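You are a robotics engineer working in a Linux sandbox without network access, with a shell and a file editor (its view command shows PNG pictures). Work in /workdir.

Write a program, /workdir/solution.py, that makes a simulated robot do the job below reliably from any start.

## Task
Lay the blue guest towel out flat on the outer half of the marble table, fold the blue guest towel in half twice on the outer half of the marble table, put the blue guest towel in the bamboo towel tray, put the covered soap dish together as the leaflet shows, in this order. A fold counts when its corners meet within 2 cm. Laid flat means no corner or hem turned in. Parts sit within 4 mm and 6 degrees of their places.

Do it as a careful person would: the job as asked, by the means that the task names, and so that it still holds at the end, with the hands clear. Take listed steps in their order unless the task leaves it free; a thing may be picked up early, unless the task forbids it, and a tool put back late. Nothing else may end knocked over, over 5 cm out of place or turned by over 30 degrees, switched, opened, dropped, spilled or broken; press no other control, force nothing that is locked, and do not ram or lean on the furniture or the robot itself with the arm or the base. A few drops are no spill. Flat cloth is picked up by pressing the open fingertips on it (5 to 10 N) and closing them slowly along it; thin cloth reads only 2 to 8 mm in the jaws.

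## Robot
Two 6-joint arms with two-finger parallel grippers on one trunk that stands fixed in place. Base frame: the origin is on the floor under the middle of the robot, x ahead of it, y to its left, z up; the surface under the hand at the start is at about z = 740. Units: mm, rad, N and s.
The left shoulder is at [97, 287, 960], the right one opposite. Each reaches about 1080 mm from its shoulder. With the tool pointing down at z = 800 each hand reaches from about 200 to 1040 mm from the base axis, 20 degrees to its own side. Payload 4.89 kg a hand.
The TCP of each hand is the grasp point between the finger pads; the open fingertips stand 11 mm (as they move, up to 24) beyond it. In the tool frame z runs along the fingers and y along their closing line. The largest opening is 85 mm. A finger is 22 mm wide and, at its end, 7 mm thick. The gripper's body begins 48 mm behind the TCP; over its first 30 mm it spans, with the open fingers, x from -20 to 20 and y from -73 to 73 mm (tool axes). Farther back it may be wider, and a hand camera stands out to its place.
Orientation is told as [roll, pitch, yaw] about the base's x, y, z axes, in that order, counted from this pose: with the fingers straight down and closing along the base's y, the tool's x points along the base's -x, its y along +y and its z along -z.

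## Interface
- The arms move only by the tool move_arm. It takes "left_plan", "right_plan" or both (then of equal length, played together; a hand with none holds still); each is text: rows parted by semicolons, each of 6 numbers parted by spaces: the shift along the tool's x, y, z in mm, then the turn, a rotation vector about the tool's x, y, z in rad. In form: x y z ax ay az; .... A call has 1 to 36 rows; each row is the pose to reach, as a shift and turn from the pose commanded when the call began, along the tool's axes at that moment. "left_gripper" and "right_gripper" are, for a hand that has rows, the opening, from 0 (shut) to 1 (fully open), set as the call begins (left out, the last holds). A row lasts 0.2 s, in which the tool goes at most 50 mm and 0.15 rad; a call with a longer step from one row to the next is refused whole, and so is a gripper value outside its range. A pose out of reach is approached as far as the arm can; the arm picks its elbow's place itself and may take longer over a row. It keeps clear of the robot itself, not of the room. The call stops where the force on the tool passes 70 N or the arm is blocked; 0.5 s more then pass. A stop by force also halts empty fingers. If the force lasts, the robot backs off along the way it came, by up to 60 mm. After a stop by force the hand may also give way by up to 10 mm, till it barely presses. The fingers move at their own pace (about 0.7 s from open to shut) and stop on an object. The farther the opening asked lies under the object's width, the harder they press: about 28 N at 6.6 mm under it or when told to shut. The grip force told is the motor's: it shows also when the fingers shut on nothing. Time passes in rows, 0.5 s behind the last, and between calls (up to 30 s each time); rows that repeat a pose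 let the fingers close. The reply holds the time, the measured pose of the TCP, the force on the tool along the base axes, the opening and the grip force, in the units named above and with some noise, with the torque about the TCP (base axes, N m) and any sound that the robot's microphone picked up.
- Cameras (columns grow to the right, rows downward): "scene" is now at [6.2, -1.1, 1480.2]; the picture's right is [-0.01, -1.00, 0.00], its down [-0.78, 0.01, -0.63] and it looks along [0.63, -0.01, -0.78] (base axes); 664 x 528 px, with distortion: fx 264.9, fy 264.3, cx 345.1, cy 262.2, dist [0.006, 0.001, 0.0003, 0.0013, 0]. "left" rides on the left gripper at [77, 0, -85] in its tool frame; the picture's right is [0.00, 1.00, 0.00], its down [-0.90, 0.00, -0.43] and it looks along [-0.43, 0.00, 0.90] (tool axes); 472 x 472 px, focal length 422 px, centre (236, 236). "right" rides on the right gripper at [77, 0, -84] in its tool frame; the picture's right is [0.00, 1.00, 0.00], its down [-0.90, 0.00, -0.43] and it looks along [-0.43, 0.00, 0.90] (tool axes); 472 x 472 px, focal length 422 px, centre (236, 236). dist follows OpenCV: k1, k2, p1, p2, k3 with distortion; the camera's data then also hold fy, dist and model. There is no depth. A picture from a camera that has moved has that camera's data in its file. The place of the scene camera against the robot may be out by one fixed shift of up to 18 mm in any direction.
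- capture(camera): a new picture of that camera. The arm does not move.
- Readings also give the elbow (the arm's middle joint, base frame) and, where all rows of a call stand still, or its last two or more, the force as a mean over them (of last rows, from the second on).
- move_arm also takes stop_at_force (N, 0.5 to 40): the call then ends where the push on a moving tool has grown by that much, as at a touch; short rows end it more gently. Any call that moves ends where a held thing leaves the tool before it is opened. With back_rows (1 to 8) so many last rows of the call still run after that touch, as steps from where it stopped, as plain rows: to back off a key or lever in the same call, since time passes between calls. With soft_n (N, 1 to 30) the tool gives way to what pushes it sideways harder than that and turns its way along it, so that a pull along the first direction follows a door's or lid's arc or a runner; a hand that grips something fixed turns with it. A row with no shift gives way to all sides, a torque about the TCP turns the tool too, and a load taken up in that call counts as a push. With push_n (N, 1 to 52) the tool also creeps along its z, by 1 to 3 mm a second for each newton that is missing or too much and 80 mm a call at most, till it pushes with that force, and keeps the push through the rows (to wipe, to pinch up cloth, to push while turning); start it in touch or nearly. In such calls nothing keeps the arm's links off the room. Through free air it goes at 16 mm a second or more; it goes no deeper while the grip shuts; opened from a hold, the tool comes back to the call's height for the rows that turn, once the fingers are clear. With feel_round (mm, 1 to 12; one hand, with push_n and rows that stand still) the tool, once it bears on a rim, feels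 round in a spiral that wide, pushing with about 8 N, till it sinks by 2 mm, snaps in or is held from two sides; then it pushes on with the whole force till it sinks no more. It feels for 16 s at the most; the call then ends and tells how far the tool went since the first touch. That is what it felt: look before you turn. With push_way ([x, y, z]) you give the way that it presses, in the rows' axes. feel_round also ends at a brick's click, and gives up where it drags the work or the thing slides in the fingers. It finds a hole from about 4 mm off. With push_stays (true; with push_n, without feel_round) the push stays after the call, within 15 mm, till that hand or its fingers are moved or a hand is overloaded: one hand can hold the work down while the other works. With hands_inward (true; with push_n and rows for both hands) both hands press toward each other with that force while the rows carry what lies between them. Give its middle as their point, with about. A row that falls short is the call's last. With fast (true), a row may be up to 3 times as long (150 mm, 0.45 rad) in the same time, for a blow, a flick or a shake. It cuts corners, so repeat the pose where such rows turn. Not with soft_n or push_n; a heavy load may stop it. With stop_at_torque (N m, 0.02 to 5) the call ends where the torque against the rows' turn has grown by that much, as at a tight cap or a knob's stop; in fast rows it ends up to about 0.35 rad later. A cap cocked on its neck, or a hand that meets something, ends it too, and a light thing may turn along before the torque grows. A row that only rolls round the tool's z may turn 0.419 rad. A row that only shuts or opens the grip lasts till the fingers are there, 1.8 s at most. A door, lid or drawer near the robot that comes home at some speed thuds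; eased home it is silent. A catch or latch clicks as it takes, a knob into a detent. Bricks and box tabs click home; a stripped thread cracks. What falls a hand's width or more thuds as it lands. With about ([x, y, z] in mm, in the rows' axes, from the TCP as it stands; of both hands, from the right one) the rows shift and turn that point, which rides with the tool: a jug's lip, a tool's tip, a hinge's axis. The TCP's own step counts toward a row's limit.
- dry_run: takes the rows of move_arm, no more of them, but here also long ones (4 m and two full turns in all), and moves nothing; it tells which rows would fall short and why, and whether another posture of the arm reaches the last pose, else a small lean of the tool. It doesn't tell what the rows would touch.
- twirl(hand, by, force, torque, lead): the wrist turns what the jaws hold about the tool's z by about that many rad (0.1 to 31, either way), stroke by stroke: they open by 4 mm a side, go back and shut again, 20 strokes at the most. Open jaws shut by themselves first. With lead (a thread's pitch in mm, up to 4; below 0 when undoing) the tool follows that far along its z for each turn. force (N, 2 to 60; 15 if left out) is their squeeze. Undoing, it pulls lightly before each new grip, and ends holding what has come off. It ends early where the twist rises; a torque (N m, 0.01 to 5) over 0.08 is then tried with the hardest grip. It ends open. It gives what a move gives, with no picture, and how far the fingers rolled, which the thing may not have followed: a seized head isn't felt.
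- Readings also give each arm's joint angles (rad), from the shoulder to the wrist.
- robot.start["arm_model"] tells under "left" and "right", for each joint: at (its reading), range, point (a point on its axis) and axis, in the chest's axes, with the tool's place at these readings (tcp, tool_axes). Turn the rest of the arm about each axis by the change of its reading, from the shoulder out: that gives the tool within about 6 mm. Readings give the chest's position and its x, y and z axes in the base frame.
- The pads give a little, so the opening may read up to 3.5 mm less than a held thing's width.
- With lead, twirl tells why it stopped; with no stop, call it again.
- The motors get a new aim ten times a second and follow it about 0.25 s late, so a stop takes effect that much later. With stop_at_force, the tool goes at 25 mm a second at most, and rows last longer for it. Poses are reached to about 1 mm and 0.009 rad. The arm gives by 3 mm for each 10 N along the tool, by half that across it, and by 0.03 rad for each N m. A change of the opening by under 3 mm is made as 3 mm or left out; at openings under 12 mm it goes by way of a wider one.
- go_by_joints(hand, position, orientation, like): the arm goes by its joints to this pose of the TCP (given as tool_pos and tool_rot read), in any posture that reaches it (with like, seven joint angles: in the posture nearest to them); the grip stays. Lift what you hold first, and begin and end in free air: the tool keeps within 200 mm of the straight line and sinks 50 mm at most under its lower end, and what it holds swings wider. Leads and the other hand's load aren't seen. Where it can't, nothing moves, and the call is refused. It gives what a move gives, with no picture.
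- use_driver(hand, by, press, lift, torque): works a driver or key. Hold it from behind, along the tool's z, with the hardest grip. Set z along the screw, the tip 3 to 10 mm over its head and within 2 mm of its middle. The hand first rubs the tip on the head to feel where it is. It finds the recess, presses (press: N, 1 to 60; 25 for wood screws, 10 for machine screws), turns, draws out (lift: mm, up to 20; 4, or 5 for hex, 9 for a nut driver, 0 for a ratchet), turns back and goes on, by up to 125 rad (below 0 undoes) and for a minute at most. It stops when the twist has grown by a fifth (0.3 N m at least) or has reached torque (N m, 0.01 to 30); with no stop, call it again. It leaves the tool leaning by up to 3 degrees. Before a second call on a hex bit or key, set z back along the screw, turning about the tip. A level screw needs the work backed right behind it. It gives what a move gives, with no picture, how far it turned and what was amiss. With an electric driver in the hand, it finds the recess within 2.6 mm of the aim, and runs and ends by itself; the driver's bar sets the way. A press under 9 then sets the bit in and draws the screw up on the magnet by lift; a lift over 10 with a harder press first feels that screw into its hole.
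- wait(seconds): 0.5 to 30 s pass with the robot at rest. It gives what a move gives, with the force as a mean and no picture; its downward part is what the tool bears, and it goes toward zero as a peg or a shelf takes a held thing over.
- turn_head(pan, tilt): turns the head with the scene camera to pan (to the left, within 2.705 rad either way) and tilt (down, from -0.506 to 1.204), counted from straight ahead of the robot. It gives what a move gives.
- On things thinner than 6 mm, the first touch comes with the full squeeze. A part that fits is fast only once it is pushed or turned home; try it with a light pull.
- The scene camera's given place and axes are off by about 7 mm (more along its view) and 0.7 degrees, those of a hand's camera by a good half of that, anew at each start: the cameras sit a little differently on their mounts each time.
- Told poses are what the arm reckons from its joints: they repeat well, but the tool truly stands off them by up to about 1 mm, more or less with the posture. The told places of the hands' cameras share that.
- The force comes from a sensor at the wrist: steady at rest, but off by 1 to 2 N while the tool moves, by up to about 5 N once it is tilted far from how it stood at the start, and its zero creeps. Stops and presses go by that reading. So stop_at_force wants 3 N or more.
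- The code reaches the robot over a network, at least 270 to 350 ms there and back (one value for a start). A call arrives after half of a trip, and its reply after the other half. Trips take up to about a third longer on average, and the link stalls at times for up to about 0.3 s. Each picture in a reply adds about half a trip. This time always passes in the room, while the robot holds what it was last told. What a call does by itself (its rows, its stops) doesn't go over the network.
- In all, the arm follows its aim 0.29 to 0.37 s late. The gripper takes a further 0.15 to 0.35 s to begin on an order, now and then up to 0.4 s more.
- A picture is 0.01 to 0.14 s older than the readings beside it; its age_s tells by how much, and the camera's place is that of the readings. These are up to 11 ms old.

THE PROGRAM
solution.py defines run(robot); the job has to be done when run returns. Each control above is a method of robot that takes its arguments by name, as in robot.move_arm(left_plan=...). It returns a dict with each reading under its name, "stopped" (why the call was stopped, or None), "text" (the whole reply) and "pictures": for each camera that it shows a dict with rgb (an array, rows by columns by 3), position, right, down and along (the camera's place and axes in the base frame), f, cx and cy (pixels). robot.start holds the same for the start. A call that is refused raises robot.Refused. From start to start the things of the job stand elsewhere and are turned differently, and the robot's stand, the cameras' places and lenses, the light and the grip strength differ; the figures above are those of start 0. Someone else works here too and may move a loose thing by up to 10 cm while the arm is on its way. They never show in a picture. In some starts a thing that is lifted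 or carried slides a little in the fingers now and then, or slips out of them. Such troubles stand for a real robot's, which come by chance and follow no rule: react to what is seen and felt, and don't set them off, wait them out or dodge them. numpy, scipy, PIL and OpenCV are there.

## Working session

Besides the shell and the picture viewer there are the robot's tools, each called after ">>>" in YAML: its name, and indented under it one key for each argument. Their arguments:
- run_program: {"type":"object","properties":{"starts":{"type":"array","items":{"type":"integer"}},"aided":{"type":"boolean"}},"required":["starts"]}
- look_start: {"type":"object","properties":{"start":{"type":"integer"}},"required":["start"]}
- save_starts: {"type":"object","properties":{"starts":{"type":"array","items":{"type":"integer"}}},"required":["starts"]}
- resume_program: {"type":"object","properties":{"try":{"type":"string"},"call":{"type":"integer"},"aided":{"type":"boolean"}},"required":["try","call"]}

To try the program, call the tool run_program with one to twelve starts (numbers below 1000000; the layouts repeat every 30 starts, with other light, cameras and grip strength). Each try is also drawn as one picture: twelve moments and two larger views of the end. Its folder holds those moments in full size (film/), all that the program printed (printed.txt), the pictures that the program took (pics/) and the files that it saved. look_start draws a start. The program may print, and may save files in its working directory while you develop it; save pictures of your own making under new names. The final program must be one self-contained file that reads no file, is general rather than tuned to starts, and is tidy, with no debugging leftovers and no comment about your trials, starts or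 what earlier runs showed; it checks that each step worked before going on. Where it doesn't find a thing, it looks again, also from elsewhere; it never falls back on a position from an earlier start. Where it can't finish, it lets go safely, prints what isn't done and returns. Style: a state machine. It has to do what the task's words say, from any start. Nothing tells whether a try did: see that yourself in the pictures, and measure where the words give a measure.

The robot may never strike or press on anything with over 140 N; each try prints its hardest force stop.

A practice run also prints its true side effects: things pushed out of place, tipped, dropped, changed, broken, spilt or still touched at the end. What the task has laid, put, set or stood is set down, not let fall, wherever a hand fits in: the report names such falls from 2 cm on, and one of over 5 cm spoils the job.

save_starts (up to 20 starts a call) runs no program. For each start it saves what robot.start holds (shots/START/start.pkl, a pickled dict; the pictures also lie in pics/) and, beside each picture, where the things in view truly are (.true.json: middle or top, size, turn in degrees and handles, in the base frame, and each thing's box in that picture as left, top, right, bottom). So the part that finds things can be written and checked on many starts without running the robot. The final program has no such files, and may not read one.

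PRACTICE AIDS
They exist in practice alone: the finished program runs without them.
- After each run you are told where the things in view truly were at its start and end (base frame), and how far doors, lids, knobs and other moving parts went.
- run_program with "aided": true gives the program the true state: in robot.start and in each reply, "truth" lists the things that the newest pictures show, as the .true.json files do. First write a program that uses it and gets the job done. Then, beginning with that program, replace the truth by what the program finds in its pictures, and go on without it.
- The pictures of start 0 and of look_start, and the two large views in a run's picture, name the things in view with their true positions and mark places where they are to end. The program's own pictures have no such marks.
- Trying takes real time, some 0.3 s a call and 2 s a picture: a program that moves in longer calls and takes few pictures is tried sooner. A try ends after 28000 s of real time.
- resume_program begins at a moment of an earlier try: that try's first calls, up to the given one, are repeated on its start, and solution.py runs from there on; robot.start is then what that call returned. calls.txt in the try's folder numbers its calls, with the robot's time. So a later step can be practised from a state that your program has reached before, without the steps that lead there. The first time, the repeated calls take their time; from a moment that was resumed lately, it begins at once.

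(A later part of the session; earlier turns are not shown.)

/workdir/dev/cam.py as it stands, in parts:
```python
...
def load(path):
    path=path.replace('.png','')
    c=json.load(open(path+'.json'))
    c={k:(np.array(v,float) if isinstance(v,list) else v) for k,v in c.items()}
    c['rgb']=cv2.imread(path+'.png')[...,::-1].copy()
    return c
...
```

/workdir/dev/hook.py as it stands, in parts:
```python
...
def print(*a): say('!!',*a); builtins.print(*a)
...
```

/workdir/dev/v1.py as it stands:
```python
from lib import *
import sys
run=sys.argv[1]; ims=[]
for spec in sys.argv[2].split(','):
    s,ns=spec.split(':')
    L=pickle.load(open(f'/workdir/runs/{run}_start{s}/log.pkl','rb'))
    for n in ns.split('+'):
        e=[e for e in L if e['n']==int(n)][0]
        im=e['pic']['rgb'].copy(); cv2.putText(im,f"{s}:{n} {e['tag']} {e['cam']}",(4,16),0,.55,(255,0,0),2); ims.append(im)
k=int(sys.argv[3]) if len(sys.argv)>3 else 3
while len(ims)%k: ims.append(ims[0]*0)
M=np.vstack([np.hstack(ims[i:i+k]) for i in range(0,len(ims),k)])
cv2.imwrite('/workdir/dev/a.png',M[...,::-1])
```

>>> run_program:
  starts: [0,12,4,1,3,13,2,7,18,24,16,27]
  aided: true

```text
start 0: the program ran to its end; ended at 233 s after 113 calls; force stops 0; side effects: gs tray was pushed out of place; picture: runs/014_start0/film.png
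truly, at the start (base frame, mm): blue guest towel middle [611.0, -11.0, 762.0], its own corners [[713.0, -77.0, 743.0], [600.0, -56.0, 743.0], [502.0, -104.0, 759.0], [613.0, 149.0, 748.0]], 29% lying open; outer half of the marble table top [613.0, 0.0, 740.0], turned 90.0 degrees; tray top [527.0, -401.0, 746.0], turned -90.0 degrees; bamboo drain grid middle [512.0, 440.0, 755.0], turned -120.0 degrees; lavender guest soap middle [429.0, 292.0, 757.0], turned -98.0 degrees; lavender guest soap middle [515.0, 263.0, 759.0], turned 147.0 degrees; china soap dish cover middle [744.0, 455.0, 786.0], turned -105.0 degrees; china soap dish middle [620.0, 355.0, 758.0], turned -90.0 degrees; soap board middle [608.0, 355.0, 744.0], turned -90.0 degrees; bamboo towel tray middle [527.0, -401.0, 754.0], turned -90.0 degrees
truly, at the end (base frame, mm): blue guest towel middle [535.0, 58.0, 764.0], its own corners [[481.0, 71.0, 746.0], [480.0, 78.0, 747.0], [451.0, 26.0, 743.0], [479.0, 60.0, 743.0]], 19% lying open; outer half of the marble table top [613.0, 0.0, 740.0], turned 90.0 degrees; tray top [527.0, -482.0, 746.0], turned -89.0 degrees; bamboo drain grid middle [512.0, 440.0, 755.0], turned -120.0 degrees; lavender guest soap middle [429.0, 292.0, 757.0], turned -98.0 degrees; lavender guest soap middle [515.0, 263.0, 759.0], turned 147.0 degrees; china soap dish cover middle [744.0, 455.0, 786.0], turned -105.0 degrees; china soap dish middle [620.0, 355.0, 758.0], turned -90.0 degrees; soap board middle [608.0, 355.0, 744.0], turned -90.0 degrees; soap dish leaflet middle [910.0, 115.0, 873.0], turned -94.0 degrees
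Interrupted: the right hand fell short
Interrupted: the right hand fell short
Not done: fold the towel in half again
Not done: put the towel in the tray
Not done: put the soap dish together

start 12: the program ran to its end; ended at 138 s after 73 calls; force stops 0; side effects: gs tray was pushed out of place; picture: runs/014_start12/film.png
truly, at the start (base frame, mm): blue guest towel middle [613.0, 166.0, 759.0], its own corners [[716.0, 85.0, 743.0], [602.0, 119.0, 742.0], [474.0, 94.0, 763.0], [625.0, 328.0, 746.0]], 33% lying open; outer half of the marble table top [613.0, 100.0, 740.0], turned 90.0 degrees; tray top [537.0, -306.0, 746.0], turned -91.0 degrees; bamboo drain grid middle [488.0, 559.0, 758.0], turned -15.0 degrees; lavender guest soap middle [471.0, 371.0, 759.0], turned 85.0 degrees; lavender guest soap middle [443.0, 462.0, 759.0], turned -7.0 degrees; china soap dish cover middle [766.0, 551.0, 785.0], turned 36.0 degrees; china soap dish middle [620.0, 455.0, 758.0], turned -90.0 degrees; soap board middle [608.0, 455.0, 744.0], turned -90.0 degrees; soap dish leaflet middle [909.0, 142.0, 873.0], turned -86.0 degrees; bamboo towel tray middle [537.0, -306.0, 754.0], turned -91.0 degrees
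truly, at the end (base frame, mm): blue guest towel middle [480.0, 140.0, 750.0], its own corners [[427.0, 262.0, 762.0], [369.0, 16.0, 714.0], [419.0, 285.0, 743.0], [423.0, 291.0, 751.0]], 36% lying open; outer half of the marble table top [613.0, 100.0, 740.0], turned 90.0 degrees; bamboo drain grid middle [488.0, 559.0, 758.0], turned -15.0 degrees; lavender guest soap middle [471.0, 371.0, 759.0], turned 85.0 degrees; lavender guest soap middle [443.0, 462.0, 759.0], turned -7.0 degrees; china soap dish cover middle [766.0, 551.0, 785.0], turned 36.0 degrees; china soap dish middle [620.0, 455.0, 758.0], turned -90.0 degrees; soap board middle [608.0, 455.0, 744.0], turned -90.0 degrees
Not done: fold the towel in half again
Not done: put the towel in the tray
Not done: put the soap dish together

start 4: the program ran to its end; ended at 188 s after 94 calls; force stops 0; side effects: gs tray was pushed out of place; gs towel is still touched; picture: runs/014_start4/film.png
truly, at the start (base frame, mm): blue guest towel middle [607.0, 2.0, 762.0], its own corners [[706.0, -71.0, 743.0], [595.0, -28.0, 743.0], [503.0, -64.0, 778.0], [642.0, 167.0, 746.0]], 29% lying open; outer half of the marble table top [613.0, 50.0, 740.0], turned 90.0 degrees; tray top [547.0, -306.0, 746.0], turned -89.0 degrees; bamboo drain grid middle [533.0, 346.0, 755.0], turned -91.0 degrees; lavender guest soap middle [427.0, 380.0, 757.0], turned 127.0 degrees; lavender guest soap middle [718.0, 331.0, 759.0], turned 85.0 degrees; china soap dish cover middle [759.0, 468.0, 787.0], turned 151.0 degrees; china soap dish middle [620.0, 405.0, 758.0], turned -90.0 degrees; soap board middle [608.0, 405.0, 744.0], turned -90.0 degrees; bamboo towel tray middle [547.0, -306.0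, 754.0], turned -89.0 degrees
truly, at the end (base frame, mm): blue guest towel middle [456.0, 141.0, 823.0], its own corners [[438.0, 171.0, 743.0], [414.0, 180.0, 803.0], [417.0, 201.0, 780.0], [431.0, 156.0, 743.0]], 13% lying open; outer half of the marble table top [613.0, 50.0, 740.0], turned 90.0 degrees; tray top [546.0, -427.0, 746.0], turned -89.0 degrees; bamboo drain grid middle [533.0, 346.0, 755.0], turned -91.0 degrees; lavender guest soap middle [427.0, 380.0, 757.0], turned 127.0 degrees; lavender guest soap middle [718.0, 331.0, 759.0], turned 85.0 degrees; china soap dish cover middle [759.0, 468.0, 787.0], turned 151.0 degrees; china soap dish middle [620.0, 405.0, 758.0], turned -90.0 degrees; soap board middle [608.0, 405.0, 744.0], turned -90.0 degrees
Interrupted: the right hand fell short
Interrupted: stopped in row 10 (right hand): the held thing left the tool; the commanded pose is now the measured one
Not done: lay the towel out flat
Not done: fold the towel in half
Not done: fold the towel in half again
Not done: put the towel in the tray
Not done: put the soap dish together

start 1: the program ran to its end; ended at 172 s after 85 calls; force stops 0; side effects: gs tray was pushed out of place; picture: runs/014_start1/film.png
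truly, at the start (base frame, mm): blue guest towel middle [704.0, 136.0, 760.0], its own corners [[785.0, 35.0, 744.0], [682.0, 96.0, 743.0], [574.0, 87.0, 779.0], [751.0, 292.0, 747.0]], 32% lying open; outer half of the marble table top [663.0, 150.0, 740.0], turned 90.0 degrees; tray top [595.0, -162.0, 746.0], turned -98.0 degrees; bamboo drain grid middle [553.0, 595.0, 755.0], turned 134.0 degrees; lavender guest soap middle [493.0, 479.0, 759.0], turned -157.0 degrees; lavender guest soap middle [578.0, 455.0, 759.0], turned -93.0 degrees; china soap dish cover middle [783.0, 505.0, 787.0], turned -90.0 degrees; bamboo towel tray middle [595.0, -162.0, 754.0], turned -98.0 degrees; soap board middle [658.0, 505.0, 744.0], turned -90.0 degrees; china soap dish middle [670.0, 505.0, 758.0], turned -90.0 degrees
truly, at the end (base frame, mm): blue guest towel middle [552.0, 251.0, 760.0], its own corners [[675.0, 369.0, 743.0], [654.0, 375.0, 745.0], [480.0, 279.0, 743.0], [488.0, 266.0, 743.0]], 25% lying open; outer half of the marble table top [663.0, 150.0, 740.0], turned 90.0 degrees; bamboo drain grid middle [553.0, 595.0, 755.0], turned 134.0 degrees; lavender guest soap middle [493.0, 479.0, 759.0], turned -157.0 degrees; lavender guest soap middle [578.0, 455.0, 759.0], turned -93.0 degrees; china soap dish cover middle [783.0, 505.0, 787.0], turned -90.0 degrees; china soap dish middle [670.0, 505.0, 758.0], turned -90.0 degrees; soap board middle [658.0, 505.0, 744.0], turned -90.0 degrees; soap dish leaflet middle [968.0, 225.0, 873.0], turned -94.0 degrees
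Interrupted: the right hand fell short
Interrupted: the left hand fell short
Interrupted: the right hand fell short
Not done: lay the towel out flat
Not done: fold the towel in half
Not done: fold the towel in half again
Not done: put the towel in the tray
Not done: put the soap dish together

start 3: the program ran to its end; ended at 236 s after 122 calls; force stops 0; side effects: gs tray was pushed out of place; picture: runs/014_start3/film.png
truly, at the start (base frame, mm): blue guest towel middle [493.0, 239.0, 760.0], its own corners [[583.0, 142.0, 743.0], [472.0, 199.0, 743.0], [368.0, 186.0, 777.0], [546.0, 397.0, 749.0]], 31% lying open; outer half of the marble table top [513.0, 200.0, 740.0], turned 90.0 degrees; tray top [444.0, -179.0, 746.0], turned -89.0 degrees; lavender guest soap middle [329.0, 451.0, 756.0], turned -164.0 degrees; lavender guest soap middle [371.0, 533.0, 759.0], turned -166.0 degrees; china soap dish cover middle [633.0, 555.0, 787.0], turned -90.0 degrees; china soap dish middle [520.0, 555.0, 758.0], turned -90.0 degrees; soap board middle [508.0, 555.0, 744.0], turned -90.0 degrees; soap dish leaflet middle [792.0, 217.0, 873.0], turned -107.0 degrees; bamboo towel tray middle [444.0, -179.0, 754.0], turned -89.0 degrees
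truly, at the end (base frame, mm): blue guest towel middle [402.0, 274.0, 766.0], its own corners [[339.0, 265.0, 744.0], [335.0, 282.0, 743.0], [336.0, 248.0, 743.0], [344.0, 256.0, 744.0]], 16% lying open; outer half of the marble table top [513.0, 200.0, 740.0], turned 90.0 degrees; tray top [444.0, -290.0, 746.0], turned -89.0 degrees; lavender guest soap middle [329.0, 451.0, 756.0], turned -164.0 degrees; lavender guest soap middle [371.0, 533.0, 759.0], turned -166.0 degrees; china soap dish cover middle [633.0, 555.0, 787.0], turned -90.0 degrees; china soap dish middle [520.0, 555.0, 758.0], turned -90.0 degrees; soap board middle [508.0, 555.0, 744.0], turned -90.0 degrees; soap dish leaflet middle [792.0, 217.0, 873.0], turned -107.0 degrees
Interrupted: the right hand fell short
Interrupted: the right hand fell short
Not done: fold the towel in half again
Not done: put the towel in the tray
Not done: put the soap dish together

start 13: the program ran to its end; ended at 301 s after 144 calls; force stops 0; side effects: gs tray was pushed out of place; picture: runs/014_start13/film.png
truly, at the start (base frame, mm): blue guest towel middle [639.0, 171.0, 762.0], its own corners [[734.0, 95.0, 743.0], [627.0, 134.0, 742.0], [529.0, 93.0, 776.0], [661.0, 330.0, 747.0]], 29% lying open; outer half of the marble table top [613.0, 150.0, 740.0], turned 90.0 degrees; tray top [547.0, -187.0, 746.0], turned -87.0 degrees; bamboo drain grid middle [466.0, 589.0, 755.0], turned -53.0 degrees; lavender guest soap middle [449.0, 420.0, 759.0], turned -101.0 degrees; lavender guest soap middle [530.0, 482.0, 759.0], turned -63.0 degrees; china soap dish cover middle [733.0, 505.0, 787.0], turned -90.0 degrees; china soap dish middle [620.0, 505.0, 758.0], turned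 -90.0 degrees; soap board middle [608.0, 505.0, 744.0], turned -90.0 degrees; bamboo towel tray middle [547.0, -187.0, 754.0], turned -87.0 degrees
truly, at the end (base frame, mm): blue guest towel middle [521.0, 20.0, 763.0], its own corners [[557.0, -65.0, 744.0], [523.0, 11.0, 742.0], [532.0, 156.0, 743.0], [545.0, 96.0, 753.0]], 23% lying open; outer half of the marble table top [613.0, 150.0, 740.0], turned 90.0 degrees; tray top [547.0, -329.0, 746.0], turned -87.0 degrees; bamboo drain grid middle [466.0, 589.0, 755.0], turned -53.0 degrees; lavender guest soap middle [449.0, 420.0, 759.0], turned -101.0 degrees; lavender guest soap middle [530.0, 482.0, 759.0], turned -63.0 degrees; china soap dish cover middle [733.0, 505.0, 787.0], turned -90.0 degrees; bamboo towel tray middle [547.0, -329.0, 754.0], turned -87.0 degrees; soap dish leaflet middle [935.0, 216.0, 873.0], turned -79.0 degrees
Interrupted: the right hand fell short
Interrupted: stopped in row 16 (left hand): the held thing left the tool; the commanded pose is now the measured one
Interrupted: the right hand fell short
Not done: lay the towel out flat
Not done: fold the towel in half
Not done: fold the towel in half again
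Not done: put the towel in the tray
Not done: put the soap dish together

start 2: the program ran to its end; ended at 199 s after 98 calls; force stops 0; side effects: gs tray was pushed out of place; picture: runs/014_start2/film.png
truly, at the start (base frame, mm): blue guest towel middle [543.0, 25.0, 761.0], its own corners [[640.0, -52.0, 743.0], [534.0, -12.0, 743.0], [422.0, -39.0, 785.0], [557.0, 190.0, 747.0]], 32% lying open; outer half of the marble table top [613.0, 50.0, 740.0], turned 90.0 degrees; tray top [544.0, -250.0, 746.0], turned -91.0 degrees; bamboo drain grid middle [474.0, 445.0, 759.0], turned -94.0 degrees; lavender guest soap middle [430.0, 302.0, 756.0], turned 62.0 degrees; lavender guest soap middle [507.0, 301.0, 757.0], turned -103.0 degrees; china soap dish cover middle [733.0, 405.0, 787.0], turned -90.0 degrees; china soap dish middle [620.0, 405.0, 758.0], turned -90.0 degrees; soap board middle [608.0, 405.0, 744.0], turned -90.0 degrees; bamboo towel tray middle [544.0, -250.0, 754.0], turned -91.0 degrees
truly, at the end (base frame, mm): blue guest towel middle [537.0, 61.0, 760.0], its own corners [[485.0, 99.0, 743.0], [485.0, 102.0, 748.0], [451.0, 62.0, 743.0], [480.0, 87.0, 743.0]], 20% lying open; tray top [542.0, -442.0, 746.0], turned -91.0 degrees; bamboo drain grid middle [474.0, 445.0, 759.0], turned -94.0 degrees; lavender guest soap middle [430.0, 302.0, 756.0], turned 62.0 degrees; lavender guest soap middle [507.0, 301.0, 757.0], turned -103.0 degrees; china soap dish cover middle [733.0, 405.0, 787.0], turned -90.0 degrees; china soap dish middle [620.0, 405.0, 758.0], turned -90.0 degrees; soap board middle [608.0, 405.0, 744.0], turned -90.0 degrees; soap dish leaflet middle [934.0, 183.0, 873.0], turned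 -85.0 degrees
Interrupted: the right hand fell short
Interrupted: the right hand fell short
Not done: fold the towel in half again
Not done: put the towel in the tray
Not done: put the soap dish together

start 7: the program ran to its end; ended at 159 s after 82 calls; force stops 0; side effects: gs tray was pushed out of place; picture: runs/014_start7/film.png
truly, at the start (base frame, mm): blue guest towel middle [593.0, 151.0, 761.0], its own corners [[701.0, 86.0, 743.0], [588.0, 108.0, 743.0], [473.0, 56.0, 747.0], [582.0, 313.0, 747.0]], 32% lying open; outer half of the marble table top [563.0, 150.0, 740.0], turned 90.0 degrees; tray top [481.0, -205.0, 746.0], turned -90.0 degrees; bamboo drain grid middle [459.0, 597.0, 755.0], turned 127.0 degrees; lavender guest soap middle [408.0, 439.0, 759.0], turned -19.0 degrees; lavender guest soap middle [478.0, 455.0, 759.0], turned -93.0 degrees; china soap dish cover middle [683.0, 505.0, 787.0], turned -90.0 degrees; china soap dish middle [570.0, 505.0, 758.0], turned -90.0 degrees; soap board middle [558.0, 505.0, 744.0], turned -90.0 degrees; bamboo towel tray middle [481.0, -205.0, 754.0], turned -90.0 degrees; soap dish leaflet middle [868.0, 221.0, 873.0], turned -84.0 degrees
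truly, at the end (base frame, mm): blue guest towel middle [432.0, 251.0, 768.0], its own corners [[363.0, 258.0, 743.0], [365.0, 278.0, 743.0], [350.0, 201.0, 743.0], [364.0, 234.0, 743.0]], 17% lying open; outer half of the marble table top [563.0, 150.0, 740.0], turned 90.0 degrees; bamboo drain grid middle [459.0, 597.0, 755.0], turned 127.0 degrees; lavender guest soap middle [408.0, 439.0, 759.0], turned -19.0 degrees; lavender guest soap middle [478.0, 455.0, 759.0], turned -93.0 degrees; china soap dish cover middle [683.0, 505.0, 787.0], turned -90.0 degrees; soap board middle [558.0, 505.0, 744.0], turned -90.0 degrees; china soap dish middle [570.0, 505.0, 758.0], turned -90.0 degrees
Interrupted: the right hand fell short
Interrupted: the right hand fell short
Not done: fold the towel in half again
Not done: put the towel in the tray
Not done: put the soap dish together

start 18: the program ran to its end; ended at 291 s after 144 calls; force stops 0; side effects: gs tray was pushed out of place; picture: runs/014_start18/film.png
truly, at the start (base frame, mm): blue guest towel middle [575.0, 110.0, 761.0], its own corners [[660.0, 19.0, 743.0], [555.0, 76.0, 743.0], [445.0, 69.0, 786.0], [617.0, 269.0, 748.0]], 32% lying open; outer half of the marble table top [563.0, 50.0, 740.0], turned 90.0 degrees; tray top [493.0, -341.0, 746.0], turned -90.0 degrees; bamboo drain grid middle [469.0, 475.0, 755.0], turned -110.0 degrees; lavender guest soap middle [397.0, 326.0, 759.0], turned 21.0 degrees; lavender guest soap middle [478.0, 355.0, 759.0], turned -93.0 degrees; china soap dish cover middle [683.0, 405.0, 787.0], turned -90.0 degrees; china soap dish middle [570.0, 405.0, 758.0], turned -90.0 degrees; soap board middle [558.0, 405.0, 744.0],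 turned -90.0 degrees; bamboo towel tray middle [493.0, -341.0, 754.0], turned -90.0 degrees
truly, at the end (base frame, mm): blue guest towel middle [483.0, 95.0, 768.0], its own corners [[426.0, 134.0, 743.0], [418.0, 122.0, 754.0], [396.0, 103.0, 748.0], [419.0, 82.0, 743.0]], 15% lying open; outer half of the marble table top [563.0, 50.0, 740.0], turned 90.0 degrees; tray top [494.0, -418.0, 746.0], turned -89.0 degrees; bamboo drain grid middle [469.0, 475.0, 755.0], turned -110.0 degrees; lavender guest soap middle [397.0, 326.0, 759.0], turned 21.0 degrees; lavender guest soap middle [478.0, 355.0, 759.0], turned -93.0 degrees; china soap dish cover middle [683.0, 405.0, 787.0], turned -90.0 degrees
Interrupted: the right hand fell short
Not done: lay the towel out flat
Not done: fold the towel in half
Not done: fold the towel in half again
Not done: put the towel in the tray
Not done: put the soap dish together

start 24: the program ran to its end; ended at 175 s after 88 calls; force stops 0; side effects: gs tray was pushed out of place; picture: runs/014_start24/film.png
truly, at the start (base frame, mm): blue guest towel middle [494.0, 95.0, 762.0], its own corners [[600.0, 31.0, 743.0], [488.0, 53.0, 743.0], [404.0, 0.0, 776.0], [489.0, 255.0, 747.0]], 29% lying open; outer half of the marble table top [513.0, 100.0, 740.0], turned 90.0 degrees; tray top [442.0, -218.0, 746.0], turned -89.0 degrees; bamboo drain grid middle [410.0, 485.0, 759.0], turned 176.0 degrees; lavender guest soap middle [350.0, 396.0, 759.0], turned -119.0 degrees; lavender guest soap middle [437.0, 395.0, 759.0], turned 74.0 degrees; china soap dish cover middle [665.0, 528.0, 786.0], turned -162.0 degrees; china soap dish middle [520.0, 455.0, 758.0], turned -90.0 degrees;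 soap board middle [508.0, 455.0, 744.0], turned -90.0 degrees; bamboo towel tray middle [442.0, -218.0, 754.0], turned -89.0 degrees
truly, at the end (base frame, mm): blue guest towel middle [439.0, 78.0, 756.0], its own corners [[434.0, 221.0, 743.0], [361.0, 130.0, 761.0], [363.0, 125.0, 756.0], [501.0, 229.0, 743.0]], 31% lying open; outer half of the marble table top [513.0, 100.0, 740.0], turned 90.0 degrees; tray top [442.0, -362.0, 746.0], turned -89.0 degrees; bamboo drain grid middle [410.0, 485.0, 759.0], turned 176.0 degrees; lavender guest soap middle [350.0, 396.0, 759.0], turned -119.0 degrees; lavender guest soap middle [437.0, 395.0, 759.0], turned 74.0 degrees; china soap dish cover middle [665.0, 528.0, 786.0], turned -162.0 degrees; china soap dish middle [520.0, 455.0, 758.0], turned -90.0 degrees; soap board middle [508.0, 455.0, 744.0], turned -90.0 degrees
Not done: fold the towel in half again
Not done: put the towel in the tray
Not done: put the soap dish together

start 16: the program ran to its end; ended at 227 s after 110 calls; force stops 0; side effects: gs tray was pushed out of place; picture: runs/014_start16/film.png
truly, at the start (base frame, mm): blue guest towel middle [625.0, 141.0, 762.0], its own corners [[729.0, 74.0, 743.0], [616.0, 104.0, 742.0], [534.0, 60.0, 775.0], [640.0, 304.0, 747.0]], 29% lying open; outer half of the marble table top [613.0, 100.0, 740.0], turned 90.0 degrees; tray top [533.0, -215.0, 746.0], turned -89.0 degrees; bamboo drain grid middle [507.0, 540.0, 759.0], turned -150.0 degrees; lavender guest soap middle [449.0, 349.0, 757.0], turned 89.0 degrees; lavender guest soap middle [508.0, 442.0, 759.0], turned -7.0 degrees; china soap dish cover middle [733.0, 455.0, 787.0], turned -90.0 degrees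; bamboo towel tray middle [533.0, -215.0, 754.0], turned -89.0 degrees; china soap dish middle [620.0, 455.0, 758.0], turned -90.0 degrees; soap board middle [608.0, 455.0, 744.0], turned -90.0 degrees
truly, at the end (base frame, mm): blue guest towel middle [546.0, 55.0, 769.0], its own corners [[500.0, 129.0, 743.0], [483.0, 114.0, 749.0], [482.0, 45.0, 743.0], [499.0, 57.0, 742.0]], 16% lying open; outer half of the marble table top [613.0, 100.0, 740.0], turned 90.0 degrees; tray top [532.0, -396.0, 746.0], turned -89.0 degrees; bamboo drain grid middle [507.0, 540.0, 759.0], turned -150.0 degrees; lavender guest soap middle [449.0, 349.0, 757.0], turned 89.0 degrees; lavender guest soap middle [508.0, 442.0, 759.0], turned -7.0 degrees; china soap dish cover middle [733.0, 455.0, 787.0], turned -90.0 degrees; china soap dish middle [620.0, 455.0, 758.0], turned -90.0 degrees; soap board middle [608.0, 455.0, 744.0], turned -90.0 degrees; soap dish leaflet middle [903.0, 174.0, 873.0], turned -86.0 degrees
Interrupted: the right hand fell short
Interrupted: the right hand fell short
Not done: fold the towel in half again
Not done: put the towel in the tray
Not done: put the soap dish together

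start 27: the program ran to its end; ended at 161 s after 82 calls; force stops 0; side effects: gs tray was pushed out of place; picture: runs/014_start27/film.png
truly, at the start (base frame, mm): blue guest towel middle [580.0, 203.0, 760.0], its own corners [[689.0, 134.0, 743.0], [571.0, 159.0, 743.0], [449.0, 123.0, 760.0], [593.0, 360.0, 746.0]], 32% lying open; outer half of the marble table top [563.0, 150.0, 740.0], turned 90.0 degrees; tray top [513.0, -123.0, 746.0], turned -89.0 degrees; bamboo drain grid middle [445.0, 553.0, 759.0], turned -2.0 degrees; lavender guest soap middle [412.0, 455.0, 759.0], turned -86.0 degrees; lavender guest soap middle [478.0, 455.0, 759.0], turned -93.0 degrees; china soap dish cover middle [683.0, 505.0, 787.0], turned -90.0 degrees; bamboo towel tray middle [513.0, -123.0, 754.0], turned -89.0 degrees; china soap dish middle [570.0, 505.0, 758.0], turned -90.0 degrees; soap board middle [558.0, 505.0, 744.0], turned -90.0 degrees; soap dish leaflet middle [846.0, 204.0, 873.0], turned -88.0 degrees
truly, at the end (base frame, mm): blue guest towel middle [474.0, 225.0, 766.0], its own corners [[438.0, 261.0, 742.0], [419.0, 256.0, 743.0], [438.0, 186.0, 743.0], [445.0, 197.0, 743.0]], 18% lying open; outer half of the marble table top [563.0, 150.0, 740.0], turned 90.0 degrees; tray top [513.0, -312.0, 746.0], turned -89.0 degrees; bamboo drain grid middle [445.0, 553.0, 759.0], turned -2.0 degrees; lavender guest soap middle [412.0, 455.0, 759.0], turned -86.0 degrees; lavender guest soap middle [478.0, 455.0, 759.0], turned -93.0 degrees; china soap dish cover middle [683.0, 505.0, 787.0], turned -90.0 degrees; china soap dish middle [570.0, 505.0, 758.0], turned -90.0 degrees; soap board middle [558.0, 505.0, 744.0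], turned -90.0 degrees; soap dish leaflet middle [846.0, 204.0, 873.0], turned -88.0 degrees
Interrupted: the right hand fell short
Interrupted: the right hand fell short
Not done: fold the towel in half again
Not done: put the towel in the tray
Not done: put the soap dish together
```

```bash
cd /workdir; for s in 0 12 4 1 3 13 2 7 18 24 16 27; do echo "== $s"; grep -E "RESULT (F1|F2|C )|DELTA|C pinched|SHORT" runs/014_start$s/log.txt | grep -v "RESULT C" | cut -c1-190; done; grep -h TEXT runs/014_start{0,1,7}/log.txt | cut -c1-400 | head -5
```

```text
== 0
RESULT F1 left [4 6 8] right [-5  7 11] base [430 193 743] [ 450 -251  743]
RESULT F2 [3 7 5] [-3 19 11] [-5  2 17] base [425 181 743] spread 19
    C pinched 10.7
DELTA A [12  2] [24 -2] [18 -5] spread 19 -> 27
    C pinched 10.7
DELTA B [ 6 13] [ 9 16] [ 6 12] spread 27 -> 45
    C pinched 10.7
    SHORT right [ 533.7  109.9 1006.2] [ 535.7   94.4 1003.7] [-0.1 -0.1  0.2] [ 47.2  71.    0.    1.5  26.6 123.5  61.6]
    SHORT right [535.8 131.  900. ] [534.7 128.8 887.7] [ 0.1  0.2 -0. ] [ 48.8  79.5   0.    1.2  34.3 122.4  62.9]
== 12
RESULT F1 left [4 6 8] right [-4  8 11] base [427 306 743] [ 440 -139  743]
RESULT F2 [4 6 8] [  8 -23  19] [ -50 -269  -29] base [419 285 743] spread 280
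== 4
RESULT F1 left [5 9 8] right [-8  8  9] base [427 274 743] [ 440 -170  747]
RESULT F2 [4 9 5] [-3  8  9] [-3  1 16] base [417 250 743] spread 11
    C pinched 8.4
    SHORT right [531.3 159.1 993.4] [487.7 158.3 992.8] [10.   0.  -0.1] [ 51.3  68.3   0.    5.6  36.5 116.   60.3]
== 1
RESULT F1 left [10 10 12] right [-8 13 11] base [483 386 743] [477 -57 744]
    SHORT right [590.6 262.7 980.6] [588.4 244.4 982.6] [-0.   0.6  1.1] [40.4 68.6  0.   3.7 63.9 82.9 38.8]
    SHORT left [690.9 -94.8 773. ] [ 689.5  272.8 1155. ] [ 0.8  0.7 -0.5] [ 1.6 19.7  0.  64.9 84.5 91.1 46.1]
    SHORT right [530.5 -94.8 773. ] [ 529.6  246.1 1136.9] [10.4 -1.6 -0.4] [44.9 40.4  0.  38.8 89.7 88.5 90.5]
    SHORT left [689.5 272.8 783.9] [689.7 271.9 784.2] [0. 0. 0.] [  1.7  36.7   0.   97.7 134.3  91.   46.1]
    SHORT right [529.6 246.1 783.5] [529.9 247.9 798.3] [0.8 0.1 0.1] [ 45.   50.9   0.   71.9 133.9  88.5  90.4]
    SHORT left [689.7 271.  829.2] [689.6 271.4 828.9] [0. 0. 0.] [  1.7  32.7   0.   96.3 129.   91.   46.2]
    SHORT right [524.5 240.9 842.4] [522.9 239.5 827.7] [-1.1 -0.2 -0. ] [ 44.8  47.6   0.   72.7 130.4  88.3  90.3]
== 3
RESULT F1 left [-2  5  9] right [-9 10  7] base [340 389 743] [348 -53 748]
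RESULT F2 [-2  6  5] [-12  28   1] [-8 13 18] base [333 368 743] spread 30
    C pinched 11.6
    SHORT right [432.9 294.4 997. ] [399.6 285.9 989.3] [12.1 -0.1  0.2] [ 58.   65.1   0.    9.   54.8 101.5  59.8]
    SHORT right [399.6 285.9 782.1] [399.5 286.3 794.7] [-0.8  0.3 -0.2] [ 58.2  64.7   0.   38.6  83.5 102.1  60.3]
    SHORT right [399.3 303.9 836.1] [398.6 301.9 822.8] [ 0.6 -0.6  0.3] [ 58.6  66.5   0.   30.7  77.5 101.1  60.3]
== 13
RESULT F1 left [3 9 8] right [-9  9 10] base [425 370 743] [429 -75 744]
RESULT F2 [ 3 10  5] [-4 19 11] [  2 -23  17] base [420 360 743] spread 42
    C pinched 7.3
DELTA K [ -9 162] [-45 109] [-22 -10] spread 42 -> 205
    C pinched 5.3
    SHORT right [ 529.   269.2 1034.8] [ 539.4  169.2 1036.5] [-0.1  0.2  0.3] [ 46.8  65.3   0.    2.6  46.2 109.3  50.3]
    SHORT right [516.7  63.4 783.9] [517.9  65.2 794. ] [-0.6 -0.1  0.3] [ 35.4  37.8   0.   93.8 131.7  90.9 -24. ]
    SHORT right [517.4  65.7 839. ] [516.4  62.7 828.8] [ 0.7 -0.  -0.5] [ 35.1  34.5   0.   93.1 127.6  90.3 -23.9]
== 2
RESULT F1 left [11  2 24] right [-5 10 10] base [399 258 743] [ 460 -176  745]
RESULT F2 [7 6 5] [-5 19 18] [-5 -1 16] base [397 241 743] spread 20
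    C pinched 10.8
DELTA H [ 8 14] [23 13] [28 14] spread 20 -> 37
    C pinched 10.8
    SHORT right [ 529.3  147.5 1003.7] [ 527.8   98.9 1005.7] [ 0.1 -0.2  0. ] [ 47.8  71.    0.    1.1  26.1 123.   62.1]
    SHORT right [527.9 135.5 900. ] [527.4 134.3 888.6] [ 0.2  0.4 -0.1] [ 49.4  78.3   0.    3.3  35.4 122.   63.3]
== 7
RESULT F1 left [ 0  9 10] right [-6 12 10] base [381 367 743] [388 -76 745]
RESULT F2 [ 0 12  7] [-5 23 14] [-7  9 21] base [380 358 743] spread 24
    C pinched 11.3
    SHORT right [ 450.5  270.5 1007.6] [ 409.1  267.5 1008. ] [ 4.2 -0.2 -0.6] [ 57.1  66.9   0.    2.6  48.5 102.8  60.1]
    SHORT right [409.1 267.5 781.7] [407.7 267.7 798.1] [-0.2  0.1  0. ] [ 57.2  63.    0.   41.6  83.5 102.9  60.3]
    SHORT right [407.7 286.4 839. ] [408.4 284.7 822. ] [ 0.  -0.1  0. ] [ 57.8  65.5   0.   33.   77.2 102.7  60.9]
== 18
RESULT F1 left [2 6 9] right [-9  8 11] base [380 274 743] [ 378 -172  744]
RESULT F2 [3 6 9] [-9 -1 14] [-24 -52  41] base [375 256 743] spread 64
    C pinched 9.6
DELTA G [4 3] [ 6 -1] [18 34] spread 64 -> 30
    C pinched 9.6
DELTA J [13 25] [27 15] [28  9] spread 30 -> 43
    C pinched 8.8
    SHORT right [ 487.8  175.1 1011.4] [ 486.2  120.2 1012.3] [ 0.2  0.1 -0.3] [ 50.9  70.4   0.    1.1  24.4 120.8  64.9]
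== 24
RESULT F1 left [6 8 8] right [-5  7 11] base [322 331 743] [ 333 -110  745]
RESULT F2 [6 8 7] [-5  8 10] [-10  -7  16] base [315 312 743] spread 22
    C pinched 6.9
DELTA J [132  96] [76 88] [ 8 12] spread 22 -> 173
== 16
RESULT F1 left [ 6  9 10] right [-4  9 12] base [435 307 743] [ 448 -136  743]
RESULT F2 [6 9 9] [-2  7 18] [ -2 -66  31] base [426 289 743] spread 75
    C pinched 9.3
DELTA K [-6 17] [-9 16] [-17  74] spread 75 -> 26
    C pinched 8.1
    SHORT right [534.6 192.4 996.7] [ 538.6   92.2 1005.3] [ 0.1 -0.1 -0. ] [ 46.9  70.1   0.    3.1  27.7 123.6  61.4]
    SHORT right [538.7 128.8 900. ] [537.5 126.5 890.1] [-0.1  0.1 -0.1] [ 48.5  79.3   0.    1.3  34.3 122.5  62.9]
== 27
RESULT F1 left [8 6 8] right [-6  9 11] base [378 370 743] [390 -74 744]
RESULT F2 [7 7 8] [-4 -3 33] [ -4 -61  44] base [373 353 743] spread 69
    C pinched 10.5
    SHORT right [ 512.3  268.9 1002.7] [ 471.4  250.3 1001.7] [ 6.5 -0.4 -0.4] [ 52.6  67.6   0.    2.2  51.7 102.9  55.2]
    SHORT right [471.4 250.3 782.1] [471.5 251.2 795.9] [-1.1  0.5 -0.5] [ 53.   64.6   0.   38.9  84.6 103.9  56.1]
    SHORT right [471.4 269.  837.2] [471.4 266.1 823.4] [ 0.7 -0.6  0.4] [ 53.3  66.    0.   31.9  79.3 102.8  56.1]
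    TEXT t: 222.6 / left_tool_pos: [468.6, 449.8, 1060.4] / left_tool_rot: [-0.002, -0.002, -0.602] / left_ft_force: [-0.1, 0.5, -0.6] / left_torque: [-0.05, 0.0, -0.01] / left_width: 85.3 / left_gripper_force: 0.0 / left_joint angles: [-0.407, -0.234, 0.0, 1.986, 1.752, 1.567, -1.009] / left_elbow: [-28.1, 375.0, 1372.9] / right_tool_pos: [535.7, 94.4, 1003.7] / right_tool_rot: [-0.951, 0.004, 0.
    TEXT t: 231.4 / left_tool_pos: [468.6, 449.7, 1060.5] / left_tool_rot: [-0.002, -0.002, -0.602] / left_ft_force: [-0.1, 0.3, -0.7] / left_torque: [-0.02, -0.01, 0.0] / left_width: 85.3 / left_gripper_force: 0.1 / left_joint angles: [-0.407, -0.234, 0.0, 1.986, 1.752, 1.567, -1.009] / left_elbow: [-28.1, 375.0, 1372.9] / right_tool_pos: [534.7, 128.8, 887.7] / right_tool_rot: [-0.95, 0.002, 0.0
    TEXT t: 135.1 / left_tool_pos: [515.4, 619.8, 1060.6] / left_tool_rot: [0.0, 0.002, -0.599] / left_ft_force: [-1.5, 0.2, 0.4] / left_torque: [-0.02, -0.21, 0.0] / left_width: 50.1 / left_gripper_force: 0.0 / left_joint angles: [-0.686, -0.009, 0.0, 1.791, 1.78, 1.573, -1.285] / left_elbow: [61.0, 411.9, 1384.9] / right_tool_pos: [588.4, 244.4, 982.6] / right_tool_rot: [0.003, 0.19, 0.019] / ri
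    TEXT t: 162.4 / left_tool_pos: [689.5, 272.8, 1155.0] / left_tool_rot: [0.014, -0.013, 0.777] / left_ft_force: [-0.9, 0.3, 0.1] / left_torque: [-0.02, -0.08, -0.01] / left_width: 6.3 / left_gripper_force: 18.4 / left_joint angles: [0.028, 0.344, 0.0, 1.133, 1.475, 1.59, 0.805] / left_elbow: [203.0, 409.0, 1360.1] / left hand out of reach, approached as far as the arm can: row 16 (row 16: the a
    TEXT t: 169.2 / left_tool_pos: [689.7, 271.9, 784.2] / left_tool_rot: [0.014, -0.013, 0.777] / left_ft_force: [-0.5, 0.0, 0.2] / left_mean force: [-0.98, -0.13, 0.91] / left_torque: [0.0, -0.06, 0.01] / left_width: 31.2 / left_gripper_force: 0.1 / left_joint angles: [0.03, 0.641, 0.0, 1.705, 2.344, 1.588, 0.805] / left_elbow: [314.1, 406.0, 1301.1] / right_tool_pos: [529.9, 247.9, 798.3] / rig
```

```bash
cd /workdir; for s in 12 16 7 4; do echo "== $s"; awk '/^check_strip/{f=1} /^STACK/{f=0} f' runs/014_start$s/log.txt | cut -c1-170 | head -32; done; python3 - <<'E'
import pickle,numpy as np
np.set_printoptions(precision=2,suppress=True)
s=pickle.load(open('/workdir/shots/0/start.pkl','rb'))
for h in('left','right'):
    m=s['arm_model'][h]
    print(h,{k:v for k,v in m.items() if k!='joints'})
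    for j in m['joints']: print(j)
E
```

```text
== 12
check_strip (call 52)
   53  98.2  5 l [515.3 270.5 943.8] F[ 0 -1  0] w85.0 | r [512.2 -96.1 944.1] F[0 0 0] w85.3  
      towel [[436, -131, 754], [440, -139, 743], [427, 306, 743], [431, 312, 751]] 0.52
    NOTE left strip [429.1 314.2 749.8] 4.2 144.8
    NOTE right strip [ 434.7 -142.5  749.8] 8.8 144.1
RESULT F1 left [4 6 8] right [-4  8 11] base [427 306 743] [ 440 -139  743]
fold_across (call 55)
   56 101.9  8 r [ 465.1 -400.7 1060. ] F[0 0 0] w85.3  
   57 105.8 11 l [ 462.1 -120.2  890.4] F[ 1  0 -1] w60.1  
   58 108.4  4 l [ 461.1 -121.1  770.1] F[0 0 0] w60.1  
   59 109.9  3 l [ 461.  -121.4  764.9] F[0 0 5] w60.5 push_n 
   60 113.6  2 l [ 462.1 -121.   769.9] F[-1  2  8] w13.7 push_n 
   61 118.2 18 l [454.6 124.3 914. ] F[ 0 -1  0] w13.3  
      towel [[432, 118, 909], [366, 20, 718], [419, 283, 743], [423, 290, 751]] 0.38
    NOTE left S0 [419.6 293.4 749.8] 215.8 72.9 64.0
   63 121.0  7 l [445.  177.5 843.3] F[ 1  0 -1] w13.3  
      towel [[423, 171, 839], [368, 14, 714], [419, 283, 743], [423, 290, 751]] 0.38
    NOTE left S1 [418.7 291.8 749.8] 189.4
   65 123.9  7 l [441.3 227.8 792.4] F[0 0 0] w13.3  
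    NOTE end [array([441.3, 227.8, 768.6])]
   66 125.6  1 l [441.5 227.8 792.4] F[0 0 0] w50.4  
   67 127.3  4 l [441.6 240.3 837.4] F[ 1  0 -1] w50.4  
   68 128.6  2 l [441.4 240.  899.1] F[ 0  1 -1] w50.4  
   69 131.1  8 l [ 466.4  558.9 1059.3] F[ 1 -1  0] w50.4  
   70 135.0 15 r [538.  181.5 980.4] F[ 0 -1  1] w85.3  
      towel [[427, 262, 762], [369, 16, 714], [419, 285, 743], [423, 291, 751]] 0.36
   72 137.5  5 r [ 506.6  151.7 1120.9] F[-1 -1  0] w85.3  
RESULT F2 [4 6 8] [  8 -23  19] [ -50 -269  -29] base [419 285 743] spread 280
    stack 340.4 181.2 True
== 16
check_strip (call 52)
   53 101.6  5 l [529.8 264.7 943.8] F[ 0  0 -1] w85.3 | r [521.5 -97.  945. ] F[1 0 0] w84.7  
      towel [[444, -127, 755], [448, -136, 743], [435, 307, 743], [441, 316, 753]] 0.52
    NOTE left strip [441.5 313.9 749.8] 2.3 143.1
    NOTE right strip [ 443.  -137.4  749.8] 7.7 145.6
RESULT F1 left [ 6  9 10] right [-4  9 12] base [435 307 743] [ 448 -136  743]
fold_across (call 55)
   56 105.7  8 r [ 468.2 -422.9 1060.9] F[2 1 0] w84.7  
   57 108.9 11 l [ 469.1 -116.5  889.9] F[ 0 -1  1] w60.3  
   58 110.7  4 l [ 469.1 -116.1  769.7] F[1 0 0] w60.3  
   59 112.3  3 l [ 469.4 -116.3  764.9] F[-1  0  6] w60.9 push_n 
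   60 115.4  2 l [ 469.4 -116.9  770.2] F[ 1 -2  7] w7.5 push_n 
   61 120.0 18 l [465.4 128.9 913.8] F[ 1 -1  0] w6.7  
      towel [[458, 130, 910], [446, 130, 887], [426, 282, 743], [431, 292, 753]] 0.26
    NOTE left S0 [429.8 291.3 749.8] 230.7 49.8 49.8
   63 123.0  7 l [453.6 188.4 851. ] F[ 0 -1  0] w7.2  
      towel [[446, 189, 847], [435, 188, 824], [426, 282, 743], [431, 292, 753]] 0.27
    NOTE left S1 [427.5 291.8 749.8] 178.6
   65 126.2  8 l [449.7 241.6 792.4] F[ 0 -2  2] w6.7  
    NOTE end [array([449.7, 241.5, 768.5])]
   66 128.6  1 l [449.7 241.8 792.6] F[0 0 0] w50.5  
   67 130.4  4 l [449.5 254.3 837.8] F[ 0  0 -1] w50.5  
   68 131.8  2 l [449.4 254.4 899.2] F[ 1  0 -1] w50.5  
   69 134.6  8 l [ 469.9  538.1 1058.4] F[0 0 0] w50.5  
   70 138.6 15 r [546.8 179.4 980.7] F[1 1 1] w84.7  
      towel [[424, 296, 761], [424, 223, 774], [426, 289, 743], [432, 298, 752]] 0.27
RESULT F2 [6 9 9] [-2  7 18] [ -2 -66  31] base [426 289 743] spread 75
    stack 224.1 155.3 True
== 7
check_strip (call 51)
   52  92.9  5 l [467.8 331.9 944.1] F[0 0 0] w85.0 | r [462.9 -32.6 943.6] F[0 1 0] w85.0  
      towel [[382, -64, 755], [388, -76, 745], [381, 367, 743], [381, 376, 753]] 0.52
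    NOTE left strip [378.9 380.3 749.8] 7.6 143.2
    NOTE right strip [380.9 -75.3 749.8] 9.2 147.0
RESULT F1 left [ 0  9 10] right [-6 12 10] base [381 367 743] [388 -76 745]
fold_across (call 54)
   55  96.5  8 r [ 418.2 -339.9 1059.3] F[0 0 0] w85.0  
   56  99.8 11 l [408.2 -54.8 891.4] F[0 1 0] w60.5  
   57 101.6  4 l [409.2 -55.3 771.9] F[0 0 1] w60.5  
   58 103.1  3 l [409.6 -55.6 765.8] F[-1  0  3] w60.8 push_n 
   59 106.8  2 l [409.5 -54.9 770.3] F[1 2 7] w13.7 push_n 
   60 111.3 18 l [404.9 191.4 913.9] F[ 0 -1 -1] w12.5  
      towel [[381, 186, 910], [382, 191, 885], [375, 344, 743], [374, 354, 753]] 0.28
    NOTE left S0 [374.2 356.3 749.8] 247.7 25.9 25.9
   62 114.2  7 l [396.5 273.3 862.5] F[ 0  0 -1] w12.5  
      towel [[373, 267, 859], [373, 271, 835], [375, 344, 743], [374, 354, 753]] 0.27
    NOTE left S1 [373.8 357.2 749.8] 166.9
   64 117.4  9 l [395.7 331.3 792.9] F[0 0 0] w12.9  
    NOTE end [array([395.7, 331.3, 769.1])]
   65 118.9  1 l [395.6 331.3 792.9] F[0 0 0] w49.5  
   66 120.6  4 l [395.6 343.  838.4] F[0 0 0] w49.5  
   67 122.1  2 l [395.5 342.8 900.7] F[0 0 0] w49.5  
   68 124.6  8 l [ 418.   620.9 1061.1] F[0 0 0] w49.5  
   69 128.5 15 r [486.7 244.6 982.2] F[ 1 -1  0] w85.0  
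      towel [[375, 381, 757], [373, 367, 764], [380, 358, 743], [380, 370, 750]] 0.27
RESULT F2 [ 0 12  7] [-5 23 14] [-7  9 21] base [380 358 743] spread 24
    stack 234.3 153.2 True
== 4
check_strip (call 51)
   52  96.5  5 l [518.9 233.3 944.2] F[0 0 0] w84.7 | r [ 510.8 -126.7  944.8] F[0 0 0] w85.0  
      towel [[432, -162, 756], [440, -170, 747], [427, 274, 743], [432, 283, 751]] 0.51
    NOTE left strip [430.6 281.6 749.8] 3.0 143.1
    NOTE right strip [ 430.3 -170.2  749.8] 10.8 147.2
RESULT F1 left [5 9 8] right [-8  8  9] base [427 274 743] [ 440 -170  747]
fold_across (call 54)
   55 100.0  8 r [ 464.9 -454.5 1061. ] F[0 0 0] w85.0  
   56 103.3 12 l [ 457.8 -150.   891.8] F[0 1 0] w59.8  
   57 105.0  4 l [ 458.  -150.4  772.1] F[0 0 0] w59.8  
   58 106.5  3 l [ 458.3 -150.2  764.6] F[-1  0  3] w59.8 push_n 
   59 110.2  2 l [ 458.7 -150.6  769. ] F[1 2 8] w9.4 push_n 
   60 114.7 18 l [453.6  96.6 913.1] F[0 0 0] w8.0  
      towel [[438, 95, 921], [441, 97, 902], [416, 246, 743], [420, 255, 751]] 0.27
    NOTE left S0 [416.1 253.5 749.8] 229.7 49.4 49.4
   62 117.6  7 l [441.4 151.  851.3] F[0 0 0] w8.0  
      towel [[426, 150, 859], [429, 151, 840], [416, 246, 743], [420, 255, 751]] 0.27
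    NOTE left S1 [415.2 253.8 749.8] 186.3
   64 120.6  8 l [437.2 205.1 792.6] F[1 0 0] w8.0  
    NOTE end [array([437.3, 204.9, 768.7])]
   65 122.3  1 l [437.2 204.9 792.9] F[0 0 0] w50.4  
   66 124.0  4 l [436.5 217.1 837. ] F[0 0 0] w50.4  
   67 125.3  2 l [437.3 216.9 900. ] F[0 0 0] w50.4  
   68 127.8  8 l [ 466.4  507.1 1058.2] F[0 0 0] w50.4  
   69 131.7 15 r [537.9 146.6 980.1] F[0 0 1] w85.0  
      towel [[414, 258, 752], [414, 251, 759], [417, 250, 743], [421, 259, 748]] 0.27
RESULT F2 [4 9 5] [-3  8  9] [-3  1 16] base [417 250 743] spread 11
    stack 224.3 153.7 True
left {'at': [-0.27489, 0.21764, 0.0, 1.72788, 1.94395, 1.57062, -0.27279], 'range': [[-2.96706, 2.96706], [-1.65806, 1.95477], [0.0, 0.0], [0.03491, 2.86234], [-1.15192, 4.76475], [-2.96706, 2.96706], [-3.05433, 3.05433]], 'point': [[60.0, 420.0, 0.0], [97.5, 287.2, 0.0], [97.5, 287.2, 0.0], [150.2, 438.2, 415.0], [501.3, 537.2, 271.5], [535.8, 415.0, 271.5], [631.9, 442.0, 171.4]], 'axis': [[0.0, 0.0, -1.0], [-0.2714, 0.9625, 0.0], [0.0, 0.0, 0.0], [-0.2714, 0.9625, 0.0], [0.2714, -0.9625, 0.0], [0.9625, 0.2714, -0.0015], [0.0014, 0.0007, 1.0]], 'slides': [False, False, False, False, False, False, False], 'tcp': [631.7, 441.9, 29.3], 'tool_axes': [[-1.0, -0.002, 0.0014], [-0.002, 1.0, -0.0007], [-0.0014, -0.0007, -1.0]]}Traceback (most recent call last):
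  File "<stdin>", line 7, in <module>
KeyError: 'joints'
```

```bash
cd /workdir/dev; python3 v1.py 014 16:62+64+71,7:61+63+70,12:62+64+71 3
```

```text
(no output)
```

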